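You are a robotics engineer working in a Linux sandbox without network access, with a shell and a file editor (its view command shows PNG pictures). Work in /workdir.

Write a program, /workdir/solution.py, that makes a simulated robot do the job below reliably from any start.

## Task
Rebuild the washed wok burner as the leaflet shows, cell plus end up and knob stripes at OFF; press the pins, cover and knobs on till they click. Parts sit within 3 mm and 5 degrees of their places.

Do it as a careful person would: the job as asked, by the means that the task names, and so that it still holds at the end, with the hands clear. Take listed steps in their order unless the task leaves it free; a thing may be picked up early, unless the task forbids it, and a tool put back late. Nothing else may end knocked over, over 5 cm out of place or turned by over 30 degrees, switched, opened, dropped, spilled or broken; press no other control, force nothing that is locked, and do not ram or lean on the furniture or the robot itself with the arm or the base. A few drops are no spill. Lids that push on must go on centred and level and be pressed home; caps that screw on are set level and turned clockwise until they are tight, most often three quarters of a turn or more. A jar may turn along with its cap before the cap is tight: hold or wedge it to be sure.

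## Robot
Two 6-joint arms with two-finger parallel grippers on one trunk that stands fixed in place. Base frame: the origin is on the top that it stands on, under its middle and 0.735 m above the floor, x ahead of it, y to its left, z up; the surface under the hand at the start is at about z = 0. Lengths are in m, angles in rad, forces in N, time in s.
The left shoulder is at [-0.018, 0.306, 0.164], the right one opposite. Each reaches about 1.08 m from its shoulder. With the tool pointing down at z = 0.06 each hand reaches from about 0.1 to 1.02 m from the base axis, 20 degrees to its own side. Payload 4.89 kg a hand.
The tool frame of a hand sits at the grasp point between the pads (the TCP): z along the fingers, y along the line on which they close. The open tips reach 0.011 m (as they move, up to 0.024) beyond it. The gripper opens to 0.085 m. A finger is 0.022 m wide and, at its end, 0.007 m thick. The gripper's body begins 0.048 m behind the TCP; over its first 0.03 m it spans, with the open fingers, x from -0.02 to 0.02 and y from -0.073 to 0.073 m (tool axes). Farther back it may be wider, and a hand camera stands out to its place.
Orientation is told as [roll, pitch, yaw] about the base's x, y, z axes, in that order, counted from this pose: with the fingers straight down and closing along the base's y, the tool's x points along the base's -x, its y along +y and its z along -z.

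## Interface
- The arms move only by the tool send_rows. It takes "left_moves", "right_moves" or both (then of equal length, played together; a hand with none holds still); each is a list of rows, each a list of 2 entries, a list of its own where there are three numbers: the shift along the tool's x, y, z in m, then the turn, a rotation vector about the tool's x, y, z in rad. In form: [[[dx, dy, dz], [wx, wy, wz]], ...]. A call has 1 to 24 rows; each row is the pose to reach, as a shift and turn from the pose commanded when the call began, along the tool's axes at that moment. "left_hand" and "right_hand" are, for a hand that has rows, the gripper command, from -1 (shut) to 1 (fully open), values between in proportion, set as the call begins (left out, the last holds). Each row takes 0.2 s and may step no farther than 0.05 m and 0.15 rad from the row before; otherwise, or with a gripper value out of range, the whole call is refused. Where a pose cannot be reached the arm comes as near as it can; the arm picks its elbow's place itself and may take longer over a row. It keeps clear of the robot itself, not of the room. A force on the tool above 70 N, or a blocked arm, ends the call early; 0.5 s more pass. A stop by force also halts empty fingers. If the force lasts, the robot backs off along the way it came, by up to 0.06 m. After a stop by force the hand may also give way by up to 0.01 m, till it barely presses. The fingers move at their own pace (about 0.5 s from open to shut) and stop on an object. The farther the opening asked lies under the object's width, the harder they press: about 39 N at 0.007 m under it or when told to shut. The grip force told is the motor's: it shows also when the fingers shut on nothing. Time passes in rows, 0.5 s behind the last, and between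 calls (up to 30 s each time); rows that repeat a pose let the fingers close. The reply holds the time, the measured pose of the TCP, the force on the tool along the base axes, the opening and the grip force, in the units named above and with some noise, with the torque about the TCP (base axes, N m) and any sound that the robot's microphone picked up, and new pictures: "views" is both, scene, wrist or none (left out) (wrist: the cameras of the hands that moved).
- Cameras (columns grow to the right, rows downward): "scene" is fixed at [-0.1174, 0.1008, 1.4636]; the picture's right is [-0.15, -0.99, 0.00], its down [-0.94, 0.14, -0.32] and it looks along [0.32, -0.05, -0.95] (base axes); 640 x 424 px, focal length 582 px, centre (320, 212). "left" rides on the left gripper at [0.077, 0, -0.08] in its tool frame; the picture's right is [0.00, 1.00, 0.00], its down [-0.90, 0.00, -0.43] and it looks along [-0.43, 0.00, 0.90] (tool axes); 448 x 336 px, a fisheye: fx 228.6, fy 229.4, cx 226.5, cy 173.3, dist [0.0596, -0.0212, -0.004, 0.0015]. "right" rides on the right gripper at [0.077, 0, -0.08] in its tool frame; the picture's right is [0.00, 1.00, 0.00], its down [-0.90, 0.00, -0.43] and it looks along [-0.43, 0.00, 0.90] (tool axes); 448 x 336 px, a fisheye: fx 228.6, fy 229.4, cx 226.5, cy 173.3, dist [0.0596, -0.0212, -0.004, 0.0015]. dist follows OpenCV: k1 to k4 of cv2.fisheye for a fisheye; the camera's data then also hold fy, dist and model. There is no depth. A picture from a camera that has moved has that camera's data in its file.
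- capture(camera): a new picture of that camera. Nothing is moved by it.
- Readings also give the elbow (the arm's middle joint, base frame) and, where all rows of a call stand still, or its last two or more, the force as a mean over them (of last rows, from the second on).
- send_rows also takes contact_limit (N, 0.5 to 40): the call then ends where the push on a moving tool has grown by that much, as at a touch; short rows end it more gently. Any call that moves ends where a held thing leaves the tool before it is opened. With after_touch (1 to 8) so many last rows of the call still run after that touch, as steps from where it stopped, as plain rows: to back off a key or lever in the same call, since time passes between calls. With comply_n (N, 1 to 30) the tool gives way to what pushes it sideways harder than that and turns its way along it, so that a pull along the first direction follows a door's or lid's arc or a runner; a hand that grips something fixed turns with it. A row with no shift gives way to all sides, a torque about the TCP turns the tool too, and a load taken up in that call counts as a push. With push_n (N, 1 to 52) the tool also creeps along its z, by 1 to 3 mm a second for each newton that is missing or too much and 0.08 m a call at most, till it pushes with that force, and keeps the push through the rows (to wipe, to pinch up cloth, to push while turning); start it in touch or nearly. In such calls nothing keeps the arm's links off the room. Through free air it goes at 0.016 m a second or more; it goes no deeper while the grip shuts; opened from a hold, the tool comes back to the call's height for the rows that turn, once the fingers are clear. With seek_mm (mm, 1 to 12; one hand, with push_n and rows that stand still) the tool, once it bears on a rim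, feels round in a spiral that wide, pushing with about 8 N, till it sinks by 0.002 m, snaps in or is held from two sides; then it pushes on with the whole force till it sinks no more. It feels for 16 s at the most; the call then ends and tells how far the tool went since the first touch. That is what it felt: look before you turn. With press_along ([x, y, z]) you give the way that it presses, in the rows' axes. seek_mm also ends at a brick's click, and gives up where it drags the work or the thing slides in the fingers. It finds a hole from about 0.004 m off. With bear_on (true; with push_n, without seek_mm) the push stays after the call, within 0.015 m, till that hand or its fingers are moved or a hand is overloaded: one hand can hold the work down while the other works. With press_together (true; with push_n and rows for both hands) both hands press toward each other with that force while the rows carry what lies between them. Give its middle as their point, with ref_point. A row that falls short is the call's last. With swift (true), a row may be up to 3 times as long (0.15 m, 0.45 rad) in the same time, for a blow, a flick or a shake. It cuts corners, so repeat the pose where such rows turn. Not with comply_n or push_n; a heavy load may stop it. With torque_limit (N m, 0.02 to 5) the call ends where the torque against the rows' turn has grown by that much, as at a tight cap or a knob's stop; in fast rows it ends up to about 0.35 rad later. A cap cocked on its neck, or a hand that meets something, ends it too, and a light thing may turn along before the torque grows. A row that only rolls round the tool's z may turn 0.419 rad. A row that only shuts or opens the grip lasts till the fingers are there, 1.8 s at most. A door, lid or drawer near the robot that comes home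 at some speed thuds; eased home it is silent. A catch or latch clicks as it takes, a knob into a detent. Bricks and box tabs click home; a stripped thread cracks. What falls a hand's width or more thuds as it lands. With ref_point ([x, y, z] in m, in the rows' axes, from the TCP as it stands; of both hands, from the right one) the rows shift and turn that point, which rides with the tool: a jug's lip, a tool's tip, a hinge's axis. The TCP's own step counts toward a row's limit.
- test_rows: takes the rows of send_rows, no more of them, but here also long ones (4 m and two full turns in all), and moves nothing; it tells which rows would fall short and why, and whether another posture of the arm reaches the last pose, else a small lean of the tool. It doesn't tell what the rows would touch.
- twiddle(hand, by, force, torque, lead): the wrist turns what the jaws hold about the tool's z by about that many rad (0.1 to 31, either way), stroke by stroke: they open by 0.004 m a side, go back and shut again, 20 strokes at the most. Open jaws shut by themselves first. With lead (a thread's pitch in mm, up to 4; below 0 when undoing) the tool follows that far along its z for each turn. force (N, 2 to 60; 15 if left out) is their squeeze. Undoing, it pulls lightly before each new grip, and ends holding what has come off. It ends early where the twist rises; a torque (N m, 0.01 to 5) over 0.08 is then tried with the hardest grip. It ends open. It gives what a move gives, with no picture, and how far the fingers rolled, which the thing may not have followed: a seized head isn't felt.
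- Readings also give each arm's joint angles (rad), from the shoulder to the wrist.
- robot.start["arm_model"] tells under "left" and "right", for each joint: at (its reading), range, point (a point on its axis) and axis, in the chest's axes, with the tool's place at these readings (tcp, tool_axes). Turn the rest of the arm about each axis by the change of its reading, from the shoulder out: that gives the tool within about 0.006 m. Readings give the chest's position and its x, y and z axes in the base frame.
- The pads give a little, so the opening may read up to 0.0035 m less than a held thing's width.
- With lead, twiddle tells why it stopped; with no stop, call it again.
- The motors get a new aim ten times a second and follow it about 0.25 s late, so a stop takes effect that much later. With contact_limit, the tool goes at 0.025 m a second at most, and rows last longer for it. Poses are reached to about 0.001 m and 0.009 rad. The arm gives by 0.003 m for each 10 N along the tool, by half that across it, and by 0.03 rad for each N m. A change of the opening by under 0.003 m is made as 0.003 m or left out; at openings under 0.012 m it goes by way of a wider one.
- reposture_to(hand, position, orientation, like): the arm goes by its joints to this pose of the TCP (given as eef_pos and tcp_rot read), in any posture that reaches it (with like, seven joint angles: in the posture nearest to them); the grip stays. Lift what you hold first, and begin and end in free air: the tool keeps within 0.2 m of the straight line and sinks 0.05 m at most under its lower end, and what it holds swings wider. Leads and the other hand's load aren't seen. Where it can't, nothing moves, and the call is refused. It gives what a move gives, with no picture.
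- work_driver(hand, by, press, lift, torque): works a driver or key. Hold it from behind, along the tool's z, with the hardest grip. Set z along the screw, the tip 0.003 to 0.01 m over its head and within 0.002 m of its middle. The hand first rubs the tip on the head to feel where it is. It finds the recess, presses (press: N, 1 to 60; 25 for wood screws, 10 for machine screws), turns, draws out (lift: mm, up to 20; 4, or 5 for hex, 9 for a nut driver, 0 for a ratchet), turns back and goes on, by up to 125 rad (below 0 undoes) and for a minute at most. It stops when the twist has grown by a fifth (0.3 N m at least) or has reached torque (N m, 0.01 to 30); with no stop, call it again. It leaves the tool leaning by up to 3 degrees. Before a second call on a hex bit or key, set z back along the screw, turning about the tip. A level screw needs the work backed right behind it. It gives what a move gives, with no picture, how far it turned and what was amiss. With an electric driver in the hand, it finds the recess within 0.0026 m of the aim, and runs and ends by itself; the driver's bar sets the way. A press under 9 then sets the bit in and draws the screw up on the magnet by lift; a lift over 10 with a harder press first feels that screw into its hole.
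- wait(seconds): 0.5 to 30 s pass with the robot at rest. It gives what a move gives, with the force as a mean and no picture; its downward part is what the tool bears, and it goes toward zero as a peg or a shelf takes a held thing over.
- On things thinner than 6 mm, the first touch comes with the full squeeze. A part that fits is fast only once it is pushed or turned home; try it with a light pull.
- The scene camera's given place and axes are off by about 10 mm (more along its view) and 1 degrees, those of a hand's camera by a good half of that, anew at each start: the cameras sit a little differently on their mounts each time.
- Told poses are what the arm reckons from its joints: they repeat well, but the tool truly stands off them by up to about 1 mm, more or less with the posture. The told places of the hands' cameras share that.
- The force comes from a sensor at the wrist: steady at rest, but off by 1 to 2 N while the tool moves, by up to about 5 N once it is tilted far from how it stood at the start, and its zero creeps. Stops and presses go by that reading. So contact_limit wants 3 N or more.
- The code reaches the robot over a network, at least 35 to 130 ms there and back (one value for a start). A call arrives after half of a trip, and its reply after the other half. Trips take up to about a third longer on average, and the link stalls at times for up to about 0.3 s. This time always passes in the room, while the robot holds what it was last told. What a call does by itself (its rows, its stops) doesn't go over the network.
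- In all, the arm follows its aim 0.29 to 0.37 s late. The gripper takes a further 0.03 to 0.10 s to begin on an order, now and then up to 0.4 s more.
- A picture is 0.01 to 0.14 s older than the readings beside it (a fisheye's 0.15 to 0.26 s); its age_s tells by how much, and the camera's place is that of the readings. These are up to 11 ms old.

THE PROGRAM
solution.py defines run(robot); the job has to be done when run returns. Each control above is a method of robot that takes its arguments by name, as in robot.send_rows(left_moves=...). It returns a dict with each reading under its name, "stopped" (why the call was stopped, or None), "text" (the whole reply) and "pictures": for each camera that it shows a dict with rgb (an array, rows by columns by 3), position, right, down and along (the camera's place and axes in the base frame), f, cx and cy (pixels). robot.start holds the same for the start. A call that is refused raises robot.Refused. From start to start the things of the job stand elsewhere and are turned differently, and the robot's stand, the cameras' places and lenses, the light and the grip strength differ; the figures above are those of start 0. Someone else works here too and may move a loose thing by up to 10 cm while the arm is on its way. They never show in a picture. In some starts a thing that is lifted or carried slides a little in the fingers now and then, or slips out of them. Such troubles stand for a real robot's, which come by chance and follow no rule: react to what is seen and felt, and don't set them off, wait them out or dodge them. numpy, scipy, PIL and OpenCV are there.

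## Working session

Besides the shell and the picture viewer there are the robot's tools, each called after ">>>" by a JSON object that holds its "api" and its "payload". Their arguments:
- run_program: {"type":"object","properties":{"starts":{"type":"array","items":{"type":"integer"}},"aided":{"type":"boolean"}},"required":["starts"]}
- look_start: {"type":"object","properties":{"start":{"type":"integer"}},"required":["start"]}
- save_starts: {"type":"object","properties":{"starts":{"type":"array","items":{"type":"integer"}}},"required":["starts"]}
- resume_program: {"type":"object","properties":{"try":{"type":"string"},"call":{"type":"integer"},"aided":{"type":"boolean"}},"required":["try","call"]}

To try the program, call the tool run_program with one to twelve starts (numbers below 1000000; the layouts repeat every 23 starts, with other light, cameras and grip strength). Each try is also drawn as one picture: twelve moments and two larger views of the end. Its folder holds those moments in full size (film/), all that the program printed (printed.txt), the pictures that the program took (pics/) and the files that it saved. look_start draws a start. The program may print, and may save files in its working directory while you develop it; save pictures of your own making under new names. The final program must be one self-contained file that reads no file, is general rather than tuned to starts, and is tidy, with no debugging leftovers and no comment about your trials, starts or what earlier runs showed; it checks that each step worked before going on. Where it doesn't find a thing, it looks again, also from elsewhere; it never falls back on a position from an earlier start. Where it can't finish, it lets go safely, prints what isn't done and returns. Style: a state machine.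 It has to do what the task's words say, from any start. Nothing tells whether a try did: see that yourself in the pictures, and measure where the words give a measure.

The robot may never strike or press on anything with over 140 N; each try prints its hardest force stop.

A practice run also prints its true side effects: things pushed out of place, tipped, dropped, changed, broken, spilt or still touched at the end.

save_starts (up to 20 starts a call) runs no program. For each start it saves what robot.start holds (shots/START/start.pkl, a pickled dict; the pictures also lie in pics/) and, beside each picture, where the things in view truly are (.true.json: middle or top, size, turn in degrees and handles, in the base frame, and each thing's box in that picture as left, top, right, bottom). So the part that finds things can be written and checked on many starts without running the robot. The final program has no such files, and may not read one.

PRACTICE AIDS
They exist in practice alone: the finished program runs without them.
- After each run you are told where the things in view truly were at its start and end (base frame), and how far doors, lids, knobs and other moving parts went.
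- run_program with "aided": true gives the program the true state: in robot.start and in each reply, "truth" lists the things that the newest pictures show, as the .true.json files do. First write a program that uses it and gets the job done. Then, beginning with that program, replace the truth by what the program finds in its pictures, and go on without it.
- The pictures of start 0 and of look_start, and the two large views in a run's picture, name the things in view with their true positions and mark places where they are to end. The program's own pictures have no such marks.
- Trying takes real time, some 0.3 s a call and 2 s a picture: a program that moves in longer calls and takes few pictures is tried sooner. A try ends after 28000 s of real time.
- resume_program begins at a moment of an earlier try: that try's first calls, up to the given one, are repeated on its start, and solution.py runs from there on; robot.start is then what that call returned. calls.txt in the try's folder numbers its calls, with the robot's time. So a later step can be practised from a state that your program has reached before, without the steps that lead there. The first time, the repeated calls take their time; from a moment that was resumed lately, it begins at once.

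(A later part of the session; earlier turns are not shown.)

>>> {"api": "run_program", "payload": {"starts": [114,119,130,131,132,133,134,135,136,137,138,139]}}

```text
start 114: the program ran to its end; ended at 2042 s after 654 calls; force stops 0; side effects: none; picture: runs/018_start114/film.png
truly, at the start (base frame, m): wok burner case middle [0.307, -0.118, 0.05], turned -90.0 degrees; blue drip pan middle [0.419, 0.142, 0.01], turned 178.0 degrees; burner head middle [0.215, 0.086, 0.022], turned -87.0 degrees; brass flame ring middle [0.111, 0.22, 0.008], turned -6.0 degrees; brass centre burner middle [0.328, -0.445, 0.019], turned -90.0 degrees; red cell middle [0.328, -0.495, 0.039], turned -90.0 degrees; wok support arm middle [0.414, -0.344, 0.04], turned 0.0 degrees; wok support arm middle [0.414, -0.392, 0.04], turned 0.0 degrees; wok support arm middle [0.414, -0.44, 0.04], turned 0.0 degrees; wok support arm middle [0.414, -0.488, 0.04], turned 0.0 degrees; wok support arm middle [0.414, -0.536, 0.04], turned 0.0 degrees; chrome bezel middle [0.238, -0.34, 0.02], turned -90.0 degrees; chrome bezel middle [0.238, -0.412, 0.02], turned -90.0 degrees; cell cover middle [0.379, -0.644, 0.011], turned -123.0 degrees; white spark pin middle [0.451, -0.313, 0.019], turned -77.0 degrees; black gas knob middle [0.254, -0.479, 0.02], turned -39.0 degrees
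truly, at the end (base frame, m): wok burner case middle [0.307, -0.118, 0.05], turned -90.0 degrees; blue drip pan middle [0.342, -0.119, 0.08], turned 166.0 degrees; burner head middle [0.342, -0.117, 0.092], turned -119.0 degrees; brass flame ring middle [0.342, -0.118, 0.1], turned -17.0 degrees; brass centre burner middle [0.342, -0.118, 0.117], turned 21.0 degrees; red cell middle [0.328, -0.495, 0.039], turned -90.0 degrees; wok support arm middle [0.436, -0.118, 0.102], turned 0.0 degrees; wok support arm middle [0.266, -0.174, 0.102], turned -143.0 degrees; wok support arm middle [0.646, -0.077, 0.003], turned -42.0 degrees; wok support arm middle [0.265, -0.063, 0.102], turned 144.0 degrees; wok support arm middle [0.37, -0.028, 0.102], turned 73.0 degrees; chrome bezel middle [0.238, -0.34, 0.02], turned -90.0 degrees; chrome bezel middle [0.238, -0.412, 0.02], turned -90.0 degrees; cell cover middle [0.379, -0.644, 0.011], turned -123.0 degrees; white spark pin middle [0.322, -0.059, 0.093], turned -51.0 degrees; black gas knob middle [0.254, -0.479, 0.02], turned -39.0 degrees
Trouble with the white spark pin: there is no way to grip it
Trouble made: dropped centre burner 6 of 13 [ 377. -244.  170.]
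Trouble with the centre burner: the right arm was stopped on its way: the held thing left the tool
Trouble made: dropped support arm 4 of 11 [ 467. -246.  173.]
Trouble with the support arm: the right arm was stopped on its way: the held thing left the tool
Trouble made: dropped support arm 9 of 13 [ 456. -128.  190.]
Trouble with the support arm: the right arm was stopped on its way: the held thing left the tool
Trouble with the support arm: the hand was stopped: stopped in row 3 (right hand): the held thing left the tool; the commanded pose is now the measure
Trouble with the support arm: the hand was stopped: stopped in row 3 (right hand): the held thing left the tool; the commanded pose is now the measure
Trouble with the support arm: the fingers did not close on it
Trouble with the support arm: the hand was stopped: stopped in row 3 (right hand): the held thing left the tool; the commanded pose is now the measure
Trouble with the support arm: there is no way to grip it
Not done: cpu limit

start 119: the program ran to its end; ended at 1202 s after 484 calls; force stops 0; side effects: none; picture: runs/018_start119/film.png
truly, at the start (base frame, m): wok burner case middle [0.357, -0.139, 0.05], turned -90.0 degrees; blue drip pan middle [0.388, 0.21, 0.01], turned -87.0 degrees; burner head middle [0.179, 0.127, 0.022], turned 57.0 degrees; brass flame ring middle [0.18, 0.324, 0.008], turned -173.0 degrees; brass centre burner middle [0.307, -0.415, 0.019], turned -109.0 degrees; red cell middle [0.328, -0.495, 0.039], turned -90.0 degrees; wok support arm middle [0.414, -0.344, 0.04], turned 0.0 degrees; wok support arm middle [0.414, -0.392, 0.04], turned 0.0 degrees; wok support arm middle [0.414, -0.44, 0.04], turned 0.0 degrees; wok support arm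 middle [0.414, -0.488, 0.04], turned 0.0 degrees; wok support arm middle [0.414, -0.536, 0.04], turned 0.0 degrees; chrome bezel middle [0.238, -0.34, 0.02], turned -90.0 degrees; chrome bezel middle [0.238, -0.412, 0.02], turned -90.0 degrees; cell cover middle [0.496, -0.376, 0.016], turned -7.0 degrees; white spark pin middle [0.166, -0.554, 0.022], turned 140.0 degrees; black gas knob middle [0.238, -0.48, 0.02], turned -55.0 degrees
truly, at the end (base frame, m): wok burner case middle [0.357, -0.139, 0.05], turned -90.0 degrees; blue drip pan middle [0.392, -0.139, 0.08], turned -122.0 degrees; burner head middle [0.391, -0.139, 0.092], turned 12.0 degrees; brass flame ring middle [0.39, -0.139, 0.1], turned 134.0 degrees; brass centre burner middle [0.391, -0.139, 0.117], turned -20.0 degrees; red cell middle [0.328, -0.495, 0.039], turned -90.0 degrees; wok support arm middle [0.316, -0.084, 0.102], turned 144.0 degrees; wok support arm middle [0.219, 0.159, 0.003], turned 0.0 degrees; wok support arm middle [0.486, -0.14, 0.102], turned 0.0 degrees; wok support arm middle [0.421, -0.05, 0.102], turned 72.0 degrees; wok support arm middle [0.316, -0.195, 0.102], turned -144.0 degrees; chrome bezel middle [0.238, -0.34, 0.02], turned -90.0 degrees; chrome bezel middle [0.238, -0.412, 0.02], turned -90.0 degrees; cell cover middle [0.496, -0.377, 0.016], turned -7.0 degrees; white spark pin middle [0.373, -0.08, 0.093], turned 111.0 degrees; black gas knob middle [0.238, -0.48, 0.02], turned -55.0 degrees
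Trouble made: dropped centre burner 2 of 12 [ 344. -372.  148.]
Trouble with the centre burner: the right arm was stopped on its way: the held thing left the tool
Trouble with the support arm: the hand was stopped: stopped in row 5 (right hand): the held thing left the tool; the commanded pose is now the measure
Trouble made: dropped support arm 4 of 11 [ 478. -260.  198.]
Trouble with the support arm: the right arm was stopped on its way: the held thing left the tool
Trouble with the support arm: the right arm was stopped on its way: stopped in row 12 (right hand): the held thing left the tool; the commanded pose i
Trouble made: dropped support arm 12 of 15 [ 497. -141.  192.]
Trouble with the support arm: the right arm was stopped on its way: the held thing left the tool
Trouble with the support arm: the fingers did not close on it
Trouble with the support arm: the right arm was stopped on its way: stopped in row 9 (right hand): the held thing left the tool; the commanded pose is
All drops made good

start 130: the program ran to its end; ended at 1909 s after 611 calls; force stops 0; side effects: none; picture: runs/018_start130/film.png
truly, at the start (base frame, m): wok burner case middle [0.34, -0.145, 0.05], turned -91.0 degrees; blue drip pan middle [0.38, 0.173, 0.01], turned -100.0 degrees; burner head middle [0.134, 0.112, 0.022], turned -140.0 degrees; brass flame ring middle [0.177, 0.295, 0.008], turned 89.0 degrees; brass centre burner middle [0.302, -0.452, 0.019], turned 84.0 degrees; red cell middle [0.316, -0.521, 0.039], turned -93.0 degrees; wok support arm middle [0.411, -0.375, 0.04], turned -3.0 degrees; wok support arm middle [0.408, -0.423, 0.04], turned -3.0 degrees; wok support arm middle [0.405, -0.471, 0.04], turned -3.0 degrees; wok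 support arm middle [0.402, -0.519, 0.04], turned -3.0 degrees; wok support arm middle [0.399, -0.567, 0.04], turned -3.0 degrees; chrome bezel middle [0.235, -0.361, 0.02], turned -93.0 degrees; chrome bezel middle [0.231, -0.433, 0.02], turned -93.0 degrees; cell cover middle [0.63, -0.32, 0.011], turned -110.0 degrees; white spark pin middle [0.15, -0.548, 0.022], turned 37.0 degrees; black gas knob middle [0.227, -0.501, 0.02], turned -58.0 degrees
truly, at the end (base frame, m): wok burner case middle [0.34, -0.145, 0.05], turned -91.0 degrees; blue drip pan middle [0.374, -0.146, 0.08], turned -136.0 degrees; burner head middle [0.375, -0.145, 0.092], turned 175.0 degrees; brass flame ring middle [0.376, -0.146, 0.1], turned 43.0 degrees; brass centre burner middle [0.375, -0.145, 0.117], turned 140.0 degrees; red cell middle [0.225, -0.045, 0.059], turned 5.0 degrees; wok support arm middle [0.299, -0.088, 0.102], turned 143.0 degrees; wok support arm middle [0.403, -0.236, 0.102], turned -73.0 degrees; wok support arm middle [0.298, -0.2, 0.102], turned -145.0 degrees; wok support arm middle [0.406, -0.056, 0.102], turned 71.0 degrees; wok support arm middle [0.469, -0.147, 0.102], turned -1.0 degrees; chrome bezel middle [0.235, -0.361, 0.02], turned -93.0 degrees; chrome bezel middle [0.231, -0.432, 0.02], turned -93.0 degrees; cell cover middle [0.457, -0.119, 0.094], turned -80.0 degrees; white spark pin middle [0.357, -0.087, 0.093], turned 174.0 degrees; black gas knob middle [0.227, -0.5, 0.02], turned -58.0 degrees
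Trouble with the flame ring: the right arm was stopped on its way: out of reach
Trouble made: dropped cell cover 10 of 20 [ 424. -101.  203.]
Trouble with the cell cover: the right arm was stopped on its way: the held thing left the tool
Trouble with the cell cover: there is no way to grip it
Trouble with the cell cover: there is no way to grip it
Trouble with the cell cover: there is no way to grip it
Trouble with the cell cover: there is no way to grip it
Trouble with the cell cover: it was not found
Not done: cpu limit

start 131: the program ran to its end; ended at 1501 s after 560 calls; force stops 0; side effects: none; picture: runs/018_start131/film.png
truly, at the start (base frame, m): wok burner case middle [0.351, 0.171, 0.05], turned -89.0 degrees; blue drip pan middle [0.428, 0.45, 0.01], turned -90.0 degrees; burner head middle [0.215, 0.39, 0.022], turned -69.0 degrees; brass flame ring middle [0.231, 0.559, 0.008], turned -35.0 degrees; brass centre burner middle [0.231, -0.085, 0.019], turned 97.0 degrees; red cell middle [0.247, -0.212, 0.039], turned -94.0 degrees; wok support arm middle [0.344, -0.068, 0.04], turned -4.0 degrees; wok support arm middle [0.34, -0.116, 0.04], turned -4.0 degrees; wok support arm middle [0.337, -0.164, 0.04], turned -4.0 degrees; wok support arm middle [0.333, -0.212, 0.04], turned -4.0 degrees; wok support arm middle [0.329, -0.26, 0.04], turned -4.0 degrees; chrome bezel middle [0.169, -0.051, 0.02], turned -94.0 degrees; chrome bezel middle [0.163, -0.123, 0.02], turned -94.0 degrees; cell cover middle [0.43, -0.051, 0.015], turned -149.0 degrees; white spark pin middle [0.483, -0.299, 0.022], turned 20.0 degrees; black gas knob middle [0.158, -0.19, 0.02], turned -59.0 degrees
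truly, at the end (base frame, m): wok burner case middle [0.351, 0.171, 0.05], turned -89.0 degrees; blue drip pan middle [0.387, 0.17, 0.08], turned -137.0 degrees; burner head middle [0.385, 0.172, 0.092], turned -90.0 degrees; brass flame ring middle [0.385, 0.172, 0.1], turned -147.0 degrees; brass centre burner middle [0.385, 0.171, 0.117], turned 142.0 degrees; red cell middle [0.247, -0.212, 0.039], turned -94.0 degrees; wok support arm middle [0.417, 0.083, 0.102], turned -71.0 degrees; wok support arm middle [0.482, 0.173, 0.102], turned 1.0 degrees; wok support arm middle [0.311, 0.116, 0.102], turned -143.0 degrees; wok support arm middle [0.415, 0.263, 0.102], turned 73.0 degrees; wok support arm middle [0.309, 0.226, 0.102], turned 145.0 degrees; chrome bezel middle [0.169, -0.05, 0.02], turned -94.0 degrees; chrome bezel middle [0.163, -0.122, 0.02], turned -94.0 degrees; cell cover middle [0.43, -0.051, 0.015], turned -151.0 degrees; white spark pin middle [0.366, 0.23, 0.093], turned 64.0 degrees; black gas knob middle [0.158, -0.19, 0.02], turned -59.0 degrees
Trouble made: dropped support arm 9 of 13 [495. 164. 190.]
Trouble with the support arm: the left arm was stopped on its way: the held thing left the tool
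Trouble made: dropped support arm 9 of 13 [496. 162. 191.]
Trouble with the support arm: the right arm was stopped on its way: the held thing left the tool
Trouble with the support arm: the fingers did not close on it
Trouble with the support arm: the fingers did not close on it
Trouble with the support arm: the fingers did not close on it
Trouble made: dropped support arm 1 of 16 [ 374. -136.  150.]
Trouble with the support arm: the left arm was stopped on its way: the held thing left the tool
Trouble with the support arm: it is no longer where it was
All drops made good

start 132: the program ran to its end; ended at 1163 s after 470 calls; force stops 0; side effects: none; picture: runs/018_start132/film.png
truly, at the start (base frame, m): wok burner case middle [0.351, 0.101, 0.05], turned -91.0 degrees; blue drip pan middle [0.399, 0.386, 0.01], turned -95.0 degrees; burner head middle [0.106, 0.223, 0.022], turned -80.0 degrees; brass flame ring middle [0.179, 0.513, 0.008], turned 178.0 degrees; brass centre burner middle [0.302, -0.167, 0.019], turned 11.0 degrees; red cell middle [0.329, -0.241, 0.039], turned -90.0 degrees; wok support arm middle [0.414, -0.09, 0.04], turned 0.0 degrees; wok support arm middle [0.415, -0.138, 0.04], turned 0.0 degrees; wok support arm middle [0.415, -0.186, 0.04], turned 0.0 degrees; wok support arm middle [0.415, -0.234, 0.04], turned 0.0 degrees; wok support arm middle [0.415, -0.282, 0.04], turned 0.0 degrees; chrome bezel middle [0.238, -0.086, 0.02], turned -90.0 degrees; chrome bezel middle [0.239, -0.158, 0.02], turned -90.0 degrees; cell cover middle [0.593, -0.291, 0.011], turned -180.0 degrees; white spark pin middle [0.368, -0.347, 0.022], turned 149.0 degrees; black gas knob middle [0.187, -0.218, 0.017], turned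 -15.0 degrees
truly, at the end (base frame, m): wok burner case middle [0.351, 0.101, 0.05], turned -91.0 degrees; blue drip pan middle [0.386, 0.101, 0.08], turned -151.0 degrees; burner head middle [0.386, 0.1, 0.092], turned -59.0 degrees; brass flame ring middle [0.386, 0.1, 0.1], turned 64.0 degrees; brass centre burner middle [0.386, 0.1, 0.117], turned 41.0 degrees; red cell middle [0.329, -0.241, 0.039], turned -90.0 degrees; wok support arm middle [0.479, 0.1, 0.102], turned -1.0 degrees; wok support arm middle [0.31, 0.158, 0.102], turned 144.0 degrees; wok support arm middle [0.414, 0.011, 0.102], turned -73.0 degrees; wok support arm middle [0.416, 0.19, 0.102], turned 71.0 degrees; wok support arm middle [0.308, 0.045, 0.102], turned -145.0 degrees; chrome bezel middle [0.238, -0.086, 0.02], turned -90.0 degrees; chrome bezel middle [0.239, -0.158, 0.02], turned -90.0 degrees; cell cover middle [0.593, -0.291, 0.011], turned -180.0 degrees; white spark pin middle [0.367, 0.16, 0.093], turned -153.0 degrees; black gas knob middle [0.187, -0.218, 0.017], turned -15.0 degrees
Trouble made: dropped support arm 11 of 15 [499.  90. 192.]
Trouble with the support arm: the left arm was stopped on its way: the held thing left the tool
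Trouble made: dropped support arm 2 of 11 [462. -82. 161.]
Trouble with the support arm: the right arm was stopped on its way: the held thing left the tool
Trouble made: dropped support arm 7 of 12 [501.  54. 192.]
Trouble with the support arm: the right arm was stopped on its way: the held thing left the tool
Trouble with the support arm: the hand was stopped: stopped in row 3 (right hand): the held thing left the tool; the commanded pose is now the measure
All drops made good

start 133: the program ran to its end; ended at 1207 s after 520 calls; force stops 1, the hardest at 70 N; side effects: none; picture: runs/018_start133/film.png
truly, at the start (base frame, m): wok burner case middle [0.305, 0.063, 0.05], turned -84.0 degrees; blue drip pan middle [0.428, 0.35, 0.01], turned -90.0 degrees; burner head middle [0.163, 0.296, 0.022], turned 9.0 degrees; brass flame ring middle [0.233, 0.501, 0.008], turned -156.0 degrees; brass centre burner middle [0.328, -0.245, 0.019], turned -90.0 degrees; red cell middle [0.328, -0.295, 0.039], turned -90.0 degrees; wok support arm middle [0.414, -0.144, 0.04], turned 0.0 degrees; wok support arm middle [0.414, -0.192, 0.04], turned 0.0 degrees; wok support arm middle [0.414, -0.24, 0.04], turned 0.0 degrees; wok support arm middle [0.414, -0.288, 0.04], turned 0.0 degrees; wok support arm middle [0.414, -0.336, 0.04], turned 0.0 degrees; chrome bezel middle [0.238, -0.14, 0.02], turned -90.0 degrees; chrome bezel middle [0.238, -0.212, 0.02], turned -90.0 degrees; cell cover middle [0.065, -0.262, 0.011], turned -24.0 degrees; white spark pin middle [0.25, -0.35, 0.03], turned 6.0 degrees; black gas knob middle [0.238, -0.28, 0.02], turned -55.0 degrees
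truly, at the end (base frame, m): wok burner case middle [0.305, 0.063, 0.05], turned -84.0 degrees; blue drip pan middle [0.339, 0.067, 0.08], turned -98.0 degrees; burner head middle [0.339, 0.066, 0.092], turned -7.0 degrees; brass flame ring middle [0.338, 0.066, 0.1], turned 113.0 degrees; brass centre burner middle [0.339, 0.067, 0.117], turned -67.0 degrees; red cell middle [0.328, -0.294, 0.039], turned -90.0 degrees; wok support arm middle [0.359, 0.159, 0.102], turned 79.0 degrees; wok support arm middle [0.269, 0.003, 0.102], turned -137.0 degrees; wok support arm middle [0.433, 0.077, 0.102], turned 7.0 degrees; wok support arm middle [0.258, 0.114, 0.102], turned 150.0 degrees; wok support arm middle [0.378, -0.019, 0.102], turned -65.0 degrees; chrome bezel middle [0.238, -0.14, 0.02], turned -90.0 degrees; chrome bezel middle [0.238, -0.212, 0.02], turned -90.0 degrees; cell cover middle [0.065, -0.262, 0.011], turned -24.0 degrees; white spark pin middle [0.314, 0.123, 0.093], turned 72.0 degrees; black gas knob middle [0.238, -0.28, 0.02], turned -55.0 degrees
Trouble with the support arm: the hand was stopped: stopped in row 5 (left hand): the held thing left the tool; the commanded pose is now the measured
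Trouble made: dropped support arm 1 of 15 [ 450. -307.  152.]
Trouble with the support arm: the right arm was stopped on its way: the held thing left the tool
Trouble made: dropped support arm 1 of 11 [ 444. -158.  152.]
Trouble with the support arm: the right arm was stopped on its way: the held thing left the tool
Trouble made: dropped support arm 4 of 14 [ 481. -153.  175.]
Trouble with the support arm: the right arm was stopped on its way: the held thing left the tool
Trouble with the support arm: it is no longer where it was
Trouble with the support arm: it is no longer where it was
Trouble with the support arm: it is no longer where it was
Trouble with the support arm: the fingers did not close on it
Trouble with the support arm: the fingers did not close on it
Trouble with the support arm: it is no longer where it was
All drops made good

start 134: the program ran to its end; ended at 1422 s after 567 calls; force stops 0; side effects: none; picture: runs/018_start134/film.png
truly, at the start (base frame, m): wok burner case middle [0.338, 0.062, 0.05], turned -95.0 degrees; blue drip pan middle [0.412, 0.343, 0.01], turned -92.0 degrees; burner head middle [0.21, 0.329, 0.022], turned -114.0 degrees; brass flame ring middle [0.306, 0.536, 0.008], turned -7.0 degrees; brass centre burner middle [0.33, -0.222, 0.019], turned -17.0 degrees; red cell middle [0.328, -0.295, 0.039], turned -90.0 degrees; wok support arm middle [0.414, -0.144, 0.04], turned 0.0 degrees; wok support arm middle [0.414, -0.192, 0.04], turned 0.0 degrees; wok support arm middle [0.414, -0.24, 0.04], turned 0.0 degrees; wok support arm middle [0.414, -0.288, 0.04], turned 0.0 degrees; wok support arm middle [0.414, -0.336, 0.04], turned 0.0 degrees; chrome bezel middle [0.238, -0.14, 0.02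], turned -90.0 degrees; chrome bezel middle [0.238, -0.212, 0.02], turned -90.0 degrees; cell cover middle [0.534, -0.183, 0.011], turned 68.0 degrees; white spark pin middle [0.16, -0.241, 0.022], turned 8.0 degrees; black gas knob middle [0.238, -0.28, 0.02], turned -55.0 degrees
truly, at the end (base frame, m): wok burner case middle [0.338, 0.062, 0.05], turned -95.0 degrees; blue drip pan middle [0.373, 0.058, 0.08], turned -108.0 degrees; burner head middle [0.373, 0.058, 0.092], turned -135.0 degrees; brass flame ring middle [0.374, 0.059, 0.1], turned -114.0 degrees; red cell middle [0.231, 0.17, 0.059], turned -151.0 degrees; wok support arm middle [0.411, 0.145, 0.102], turned 67.0 degrees; wok support arm middle [0.293, 0.01, 0.102], turned -149.0 degrees; wok support arm middle [0.303, 0.121, 0.102], turned 142.0 degrees; chrome bezel middle [0.238, -0.14, 0.02], turned -90.0 degrees; chrome bezel middle [0.238, -0.212, 0.02], turned -90.0 degrees; white spark pin middle [0.359, 0.119, 0.093], turned -1.0 degrees; black gas knob middle [0.238, -0.28, 0.02], turned -55.0 degrees; copper flame sensor middle [0.349, 0.002, 0.093], turned -54.0 degrees; black gas knob middle [0.105, -0.214, 0.012], turned -157.0 degrees; grey drying board middle [0.34, -0.24, 0.011], turned -90.0 degrees
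Trouble made: dropped white spark pin 12 of 16 [359. 110. 170.]
Trouble with the white spark pin: the right arm was stopped on its way: the held thing left the tool
Trouble made: dropped flame ring 15 of 20 [351.  84. 172.]
Trouble with the flame ring: the left arm was stopped on its way: the held thing left the tool
Trouble made: dropped cell 14 of 20 [256. 136. 244.]
Trouble with the cell: the left arm was stopped on its way: the held thing left the tool
Trouble with the cell: it was not found
Trouble with the cell: the right arm was stopped on its way: out of reach
Trouble with the cell: the right arm was stopped on its way: out of reach
All drops made good

start 135: the program ran to its end; ended at 1168 s after 429 calls; force stops 0; side effects: none; picture: runs/018_start135/film.png
truly, at the start (base frame, m): wok burner case middle [0.346, -0.136, 0.05], turned -87.0 degrees; blue drip pan middle [0.424, 0.163, 0.01], turned -89.0 degrees; burner head middle [0.242, 0.085, 0.022], turned -89.0 degrees; brass flame ring middle [0.084, 0.14, 0.008], turned -106.0 degrees; brass centre burner middle [0.351, -0.447, 0.019], turned -90.0 degrees; red cell middle [0.351, -0.497, 0.039], turned -90.0 degrees; wok support arm middle [0.437, -0.346, 0.04], turned 0.0 degrees; wok support arm middle [0.437, -0.394, 0.04], turned 0.0 degrees; wok support arm middle [0.437, -0.442, 0.04], turned 0.0 degrees; wok support arm middle [0.437, -0.49, 0.04], turned 0.0 degrees; wok support arm middle [0.437, -0.538, 0.04], turned 0.0 degrees; chrome bezel middle [0.261, -0.342, 0.02], turned -90.0 degrees; chrome bezel middle [0.261, -0.414, 0.02], turned -90.0 degrees; cell cover middle [0.401, -0.585, 0.017], turned 18.0 degrees; white spark pin middle [0.215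, -0.548, 0.022], turned 178.0 degrees; black gas knob middle [0.261, -0.482, 0.02], turned -55.0 degrees
truly, at the end (base frame, m): wok burner case middle [0.346, -0.136, 0.05], turned -87.0 degrees; blue drip pan middle [0.382, -0.134, 0.08], turned -112.0 degrees; burner head middle [0.382, -0.133, 0.092], turned -117.0 degrees; brass flame ring middle [0.381, -0.134, 0.1], turned -160.0 degrees; brass centre burner middle [0.381, -0.134, 0.117], turned -51.0 degrees; red cell middle [0.351, -0.497, 0.039], turned -90.0 degrees; wok support arm middle [0.452, -0.346, 0.039], turned 0.0 degrees; wok support arm middle [0.466, -0.14, 0.097], turned 0.0 degrees; wok support arm middle [0.437, -0.442, 0.04], turned 0.0 degrees; wok support arm middle [0.437, -0.49, 0.04], turned 0.0 degrees; wok support arm middle [0.437, -0.538, 0.04], turned 0.0 degrees; chrome bezel middle [0.261, -0.342, 0.02], turned -90.0 degrees; chrome bezel middle [0.261, -0.414, 0.02], turned -90.0 degrees; cell cover middle [0.401, -0.585, 0.017], turned 18.0 degrees; black gas knob middle [0.261, -0.482, 0.02], turned -55.0 degrees; copper flame sensor middle [0.366, -0.193, 0.093], turned -59.0 degrees
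Trouble with the drip pan: the hand was stopped: stopped in row 5 (right hand): the held thing left the tool; the commanded pose is now the measured o
Trouble made: dropped centre burner 3 of 13 [ 392. -364.  149.]
Trouble with the centre burner: the right arm was stopped on its way: the held thing left the tool
Trouble with the support arm: the hand was stopped: stopped in row 5 (right hand): the held thing left the tool; the commanded pose is now the measure
Trouble made: dropped support arm 7 of 11 [ 494. -136.  189.]
Trouble with the support arm: the right arm was stopped on its way: the held thing left the tool
Trouble with the support arm: it was not found
Not done: cpu limit

start 136: the program ran to its end; ended at 709 s after 358 calls; force stops 0; side effects: none; picture: runs/018_start136/film.png
truly, at the start (base frame, m): wok burner case middle [0.327, -0.142, 0.05], turned -94.0 degrees; blue drip pan middle [0.385, 0.148, 0.01], turned -86.0 degrees; burner head middle [0.169, 0.134, 0.022], turned -100.0 degrees; brass flame ring middle [0.26, 0.356, 0.008], turned 136.0 degrees; brass centre burner middle [0.328, -0.445, 0.019], turned -90.0 degrees; red cell middle [0.328, -0.495, 0.039], turned -90.0 degrees; wok support arm middle [0.414, -0.344, 0.04], turned 0.0 degrees; wok support arm middle [0.414, -0.392, 0.04], turned 0.0 degrees; wok support arm middle [0.414, -0.44, 0.04], turned 0.0 degrees; wok support arm middle [0.414, -0.488, 0.04], turned 0.0 degrees; wok support arm middle [0.414, -0.536, 0.04], turned 0.0 degrees; chrome bezel middle [0.238, -0.34, 0.02], turned -90.0 degrees; chrome bezel middle [0.238, -0.412, 0.02], turned -90.0 degrees; cell cover middle [0.448, -0.591, 0.015], turned 170.0 degrees; white spark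 pin middle [0.395, -0.621, 0.022], turned -155.0 degrees; black gas knob middle [0.238, -0.48, 0.02], turned -55.0 degrees
truly, at the end (base frame, m): wok burner case middle [0.327, -0.142, 0.05], turned -94.0 degrees; blue drip pan middle [0.362, -0.145, 0.08], turned -105.0 degrees; burner head middle [0.362, -0.145, 0.092], turned -142.0 degrees; brass flame ring middle [0.362, -0.144, 0.1], turned 80.0 degrees; brass centre burner middle [0.362, -0.145, 0.117], turned -34.0 degrees; red cell middle [0.217, -0.038, 0.059], turned -36.0 degrees; wok support arm middle [0.289, -0.084, 0.102], turned 141.0 degrees; wok support arm middle [0.386, -0.236, 0.102], turned -75.0 degrees; wok support arm middle [0.397, -0.056, 0.102], turned 69.0 degrees; wok support arm middle [0.282, -0.195, 0.102], turned -148.0 degrees; wok support arm middle [0.457, -0.151, 0.102], turned -4.0 degrees; chrome bezel middle [0.238, -0.34, 0.02], turned -90.0 degrees; chrome bezel middle [0.238, -0.412, 0.02], turned -90.0 degrees; cell cover middle [0.448, -0.591, 0.015], turned 170.0 degrees; white spark pin middle [0.347, -0.085, 0.093], turned -99.0 degrees; black gas knob middle [0.238, -0.48, 0.02], turned -55.0 degrees
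Trouble made: dropped white spark pin 10 of 22 [ 467. -333.  204.]
Trouble with the white spark pin: the right arm was stopped on its way: the held thing left the tool
Trouble made: dropped flame ring 9 of 20 [447. 114. 196.]
Trouble with the flame ring: the right arm was stopped on its way: the held thing left the tool
Trouble made: dropped cell 5 of 20 [ 371. -386.  224.]
Trouble with the cell: the right arm was stopped on its way: the held thing left the tool
All drops made good

start 137: the program ran to its end; ended at 1371 s after 479 calls; force stops 0; side effects: none; picture: runs/018_start137/film.png
truly, at the start (base frame, m): wok burner case middle [0.307, -0.118, 0.05], turned -90.0 degrees; blue drip pan middle [0.419, 0.142, 0.01], turned 178.0 degrees; burner head middle [0.215, 0.086, 0.022], turned -87.0 degrees; brass flame ring middle [0.111, 0.22, 0.008], turned -6.0 degrees; brass centre burner middle [0.328, -0.445, 0.019], turned -90.0 degrees; red cell middle [0.328, -0.495, 0.039], turned -90.0 degrees; wok support arm middle [0.414, -0.344, 0.04], turned 0.0 degrees; wok support arm middle [0.414, -0.392, 0.04], turned 0.0 degrees; wok support arm middle [0.414, -0.44, 0.04], turned 0.0 degrees; wok support arm middle [0.414, -0.488, 0.04], turned 0.0 degrees; wok support arm middle [0.414, -0.536, 0.04], turned 0.0 degrees; chrome bezel middle [0.238, -0.34, 0.02], turned -90.0 degrees; chrome bezel middle [0.238, -0.412, 0.02], turned -90.0 degrees; cell cover middle [0.379, -0.644, 0.011], turned -123.0 degrees; white spark pin middle [0.45, -0.313, 0.019], turned -78.0 degrees; black gas knob middle [0.254, -0.479, 0.02], turned -39.0 degrees
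truly, at the end (base frame, m): wok burner case middle [0.307, -0.118, 0.05], turned -90.0 degrees; blue drip pan middle [0.342, -0.116, 0.08], turned 162.0 degrees; burner head middle [0.342, -0.118, 0.092], turned -117.0 degrees; brass flame ring middle [0.342, -0.118, 0.1], turned -15.0 degrees; brass centre burner middle [0.342, -0.118, 0.117], turned -74.0 degrees; red cell middle [0.328, -0.495, 0.039], turned -90.0 degrees; wok support arm middle [0.371, -0.028, 0.102], turned 72.0 degrees; wok support arm middle [0.266, -0.063, 0.102], turned 144.0 degrees; wok support arm middle [0.371, -0.207, 0.102], turned -72.0 degrees; wok support arm middle [0.437, -0.116, 0.102], turned -5.0 degrees; wok support arm middle [0.266, -0.174, 0.102], turned -143.0 degrees; chrome bezel middle [0.238, -0.34, 0.02], turned -90.0 degrees; chrome bezel middle [0.238, -0.412, 0.02], turned -90.0 degrees; cell cover middle [0.379, -0.644, 0.011], turned -123.0 degrees; white spark pin middle [0.322, -0.059, 0.093], turned -13.0 degrees; black gas knob middle [0.254, -0.479, 0.02], turned -39.0 degrees
Trouble made: dropped support arm 2 of 13 [ 456. -380.  155.]
Trouble with the support arm: the right arm was stopped on its way: the held thing left the tool
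Trouble made: dropped support arm 1 of 14 [ 447. -459.  148.]
Trouble with the support arm: the right arm was stopped on its way: the held thing left the tool
Trouble made: dropped support arm 10 of 17 [416. -92. 235.]
Trouble with the support arm: the right arm was stopped on its way: the held thing left the tool
Trouble with the support arm: the fingers met something on their way down
All drops made good

start 138: the program ran to its end; ended at 953 s after 428 calls; force stops 0; side effects: none; picture: runs/018_start138/film.png
truly, at the start (base frame, m): wok burner case middle [0.292, 0.069, 0.05], turned -95.0 degrees; blue drip pan middle [0.42, 0.346, 0.01], turned -92.0 degrees; burner head middle [0.196, 0.298, 0.022], turned -72.0 degrees; brass flame ring middle [0.227, 0.469, 0.008], turned -112.0 degrees; brass centre burner middle [0.238, -0.278, 0.019], turned -62.0 degrees; red cell middle [0.328, -0.295, 0.039], turned -90.0 degrees; wok support arm middle [0.414, -0.144, 0.04], turned 0.0 degrees; wok support arm middle [0.414, -0.192, 0.04], turned 0.0 degrees; wok support arm middle [0.414, -0.24, 0.04], turned 0.0 degrees; wok support arm middle [0.414, -0.288, 0.04], turned 0.0 degrees; wok support arm middle [0.414, -0.336, 0.04], turned 0.0 degrees; chrome bezel middle [0.238, -0.14, 0.02], turned -90.0 degrees; chrome bezel middle [0.238, -0.212, 0.02], turned -90.0 degrees; cell cover middle [0.628, -0.156, 0.011], turned -20.0 degrees; white spark pin middle [0.186, -0.42, 0.022], turned -110.0 degrees; black gas knob middle [0.104, -0.144, 0.012], turned -15.0 degrees
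truly, at the end (base frame, m): wok burner case middle [0.292, 0.069, 0.05], turned -95.0 degrees; blue drip pan middle [0.327, 0.066, 0.08], turned -103.0 degrees; burner head middle [0.327, 0.065, 0.092], turned -98.0 degrees; brass flame ring middle [0.327, 0.066, 0.1], turned -148.0 degrees; brass centre burner middle [0.327, 0.064, 0.117], turned -33.0 degrees; red cell middle [0.183, 0.175, 0.059], turned -57.0 degrees; wok support arm middle [0.363, 0.153, 0.102], turned 68.0 degrees; wok support arm middle [0.348, -0.026, 0.102], turned -76.0 degrees; wok support arm middle [0.255, 0.128, 0.102], turned 140.0 degrees; wok support arm middle [0.245, 0.017, 0.102], turned -149.0 degrees; wok support arm middle [0.421, 0.058, 0.102], turned -5.0 degrees; chrome bezel middle [0.238, -0.14, 0.02], turned -90.0 degrees; chrome bezel middle [0.238, -0.212, 0.02], turned -90.0 degrees; cell cover middle [0.308, 0.101, 0.119], turned 128.0 degrees; white spark pin middle [0.312, 0.126, 0.093], turned -26.0 degrees; black gas knob middle [0.104, -0.144, 0.012], turned -15.0 degrees
Trouble made: dropped cell cover 16 of 23 [240. 135. 242.]
Trouble with the cell cover: the left arm was stopped on its way: the held thing left the tool
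Trouble with the cell cover: it did not go in
Trouble with the cell cover: it did not go in
Trouble with the cell cover: it did not go in
Trouble with the cell cover: it did not go in
Trouble with the cell cover: it did not go in
Trouble with the cell cover: it did not go in
Trouble with the cell cover: it did not go in
Not done: cell cover, bezel, bezel, knob, knob

start 139: the program ran to its end; ended at 1961 s after 736 calls; force stops 0; side effects: wb cell on the floor; picture: runs/018_start139/film.png
truly, at the start (base frame, m): wok burner case middle [0.304, 0.161, 0.05], turned -93.0 degrees; blue drip pan middle [0.428, 0.45, 0.01], turned -90.0 degrees; burner head middle [0.221, 0.39, 0.022], turned 22.0 degrees; brass flame ring middle [0.171, 0.562, 0.008], turned -143.0 degrees; brass centre burner middle [0.349, -0.062, 0.019], turned -116.0 degrees; red cell middle [0.364, -0.193, 0.039], turned -91.0 degrees; wok support arm middle [0.453, -0.043, 0.04], turned -1.0 degrees; wok support arm middle [0.452, -0.091, 0.04], turned -1.0 degrees; wok support arm middle [0.451, -0.139, 0.04], turned -1.0 degrees; wok support arm middle [0.45, -0.187, 0.04], turned -1.0 degrees; wok support arm middle [0.449, -0.235, 0.04], turned -1.0 degrees; chrome bezel middle [0.277, -0.036, 0.02], turned -91.0 degrees; chrome bezel middle [0.276, -0.108, 0.02], turned -91.0 degrees; cell cover middle [0.401, -0.346, 0.011], turned -71.0 degrees; white spark pin middle [0.53, -0.054, 0.022], turned -50.0 degrees; black gas knob middle [0.227, -0.18, 0.018], turned -65.0 degrees
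truly, at the end (base frame, m): wok burner case middle [0.304, 0.161, 0.05], turned -93.0 degrees; blue drip pan middle [0.338, 0.158, 0.08], turned -114.0 degrees; burner head middle [0.338, 0.16, 0.092], turned 10.0 degrees; brass flame ring middle [0.339, 0.16, 0.1], turned 103.0 degrees; brass centre burner middle [0.339, 0.16, 0.117], turned -96.0 degrees; wok support arm middle [0.433, 0.155, 0.102], turned -3.0 degrees; wok support arm middle [0.372, 0.248, 0.102], turned 69.0 degrees; wok support arm middle [0.26, 0.109, 0.102], turned -147.0 degrees; wok support arm middle [0.363, 0.069, 0.102], turned -75.0 degrees; wok support arm middle [0.265, 0.218, 0.102], turned 141.0 degrees; chrome bezel middle [0.277, -0.036, 0.02], turned -91.0 degrees; chrome bezel middle [0.275, -0.108, 0.02], turned -91.0 degrees; cell cover middle [0.401, -0.346, 0.011], turned -71.0 degrees; black gas knob middle [0.226, -0.18, 0.018], turned -65.0 degrees; copper flame sensor middle [0.317, 0.102, 0.093], turned 79.0 degrees; black gas knob middle [0.286, -0.343, 0.012], turned 23.0 degrees
Trouble made: dropped white spark pin 3 of 14 [503.  10. 165.]
Trouble with the white spark pin: the right arm was stopped on its way: the held thing left the tool
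Trouble made: dropped flame ring 18 of 22 [383. 162. 175.]
Trouble with the flame ring: the left arm was stopped on its way: the held thing left the tool
Trouble made: dropped cell 17 of 21 [193. 265. 192.]
Trouble with the cell: the left arm was stopped on its way: the held thing left the tool
Trouble with the cell: it was not found
Trouble with the cell: it was not found
Trouble with the cell: it was not found
Not done: cell, cell cover, bezel, bezel, knob, knob
```

```bash
cd /workdir; ls; ls runs | tail -20; wc -l src/*; cat dev/tr.sh
```

```text
dev
old
pics
runs
shots
solution.py
src
start0
017_start116
017_start118
017_start119
017_start121
017_start122
017_start123
017_start124
017_start127
018_start114
018_start119
018_start130
018_start131
018_start132
018_start133
018_start134
018_start135
018_start136
018_start137
018_start138
018_start139
   264 src/a_core.py
   149 src/b_motion.py
   101 src/c_models.py
   134 src/d_parts.py
   210 src/e_vision.py
   619 src/f_scene.py
   254 src/g_plan.py
   147 src/h_worker.py
   394 src/i_job.py
  2272 total
#!/bin/bash
# tr.sh RUN from to : compact trace
sed -n "$2,$3p" /workdir/runs/$1/trace.txt | cut -c1-${W:-150} | grep -v "^    look \|^    held \|^    case\|^    -- \(choose\|recover\)" | awk '/\[snap/{printf "%s", $0; next} {print}' | tr -s ' ' | sed 's/\[snap \([0-9]*\) [a-z]*\]/#\1/g' | uniq
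```

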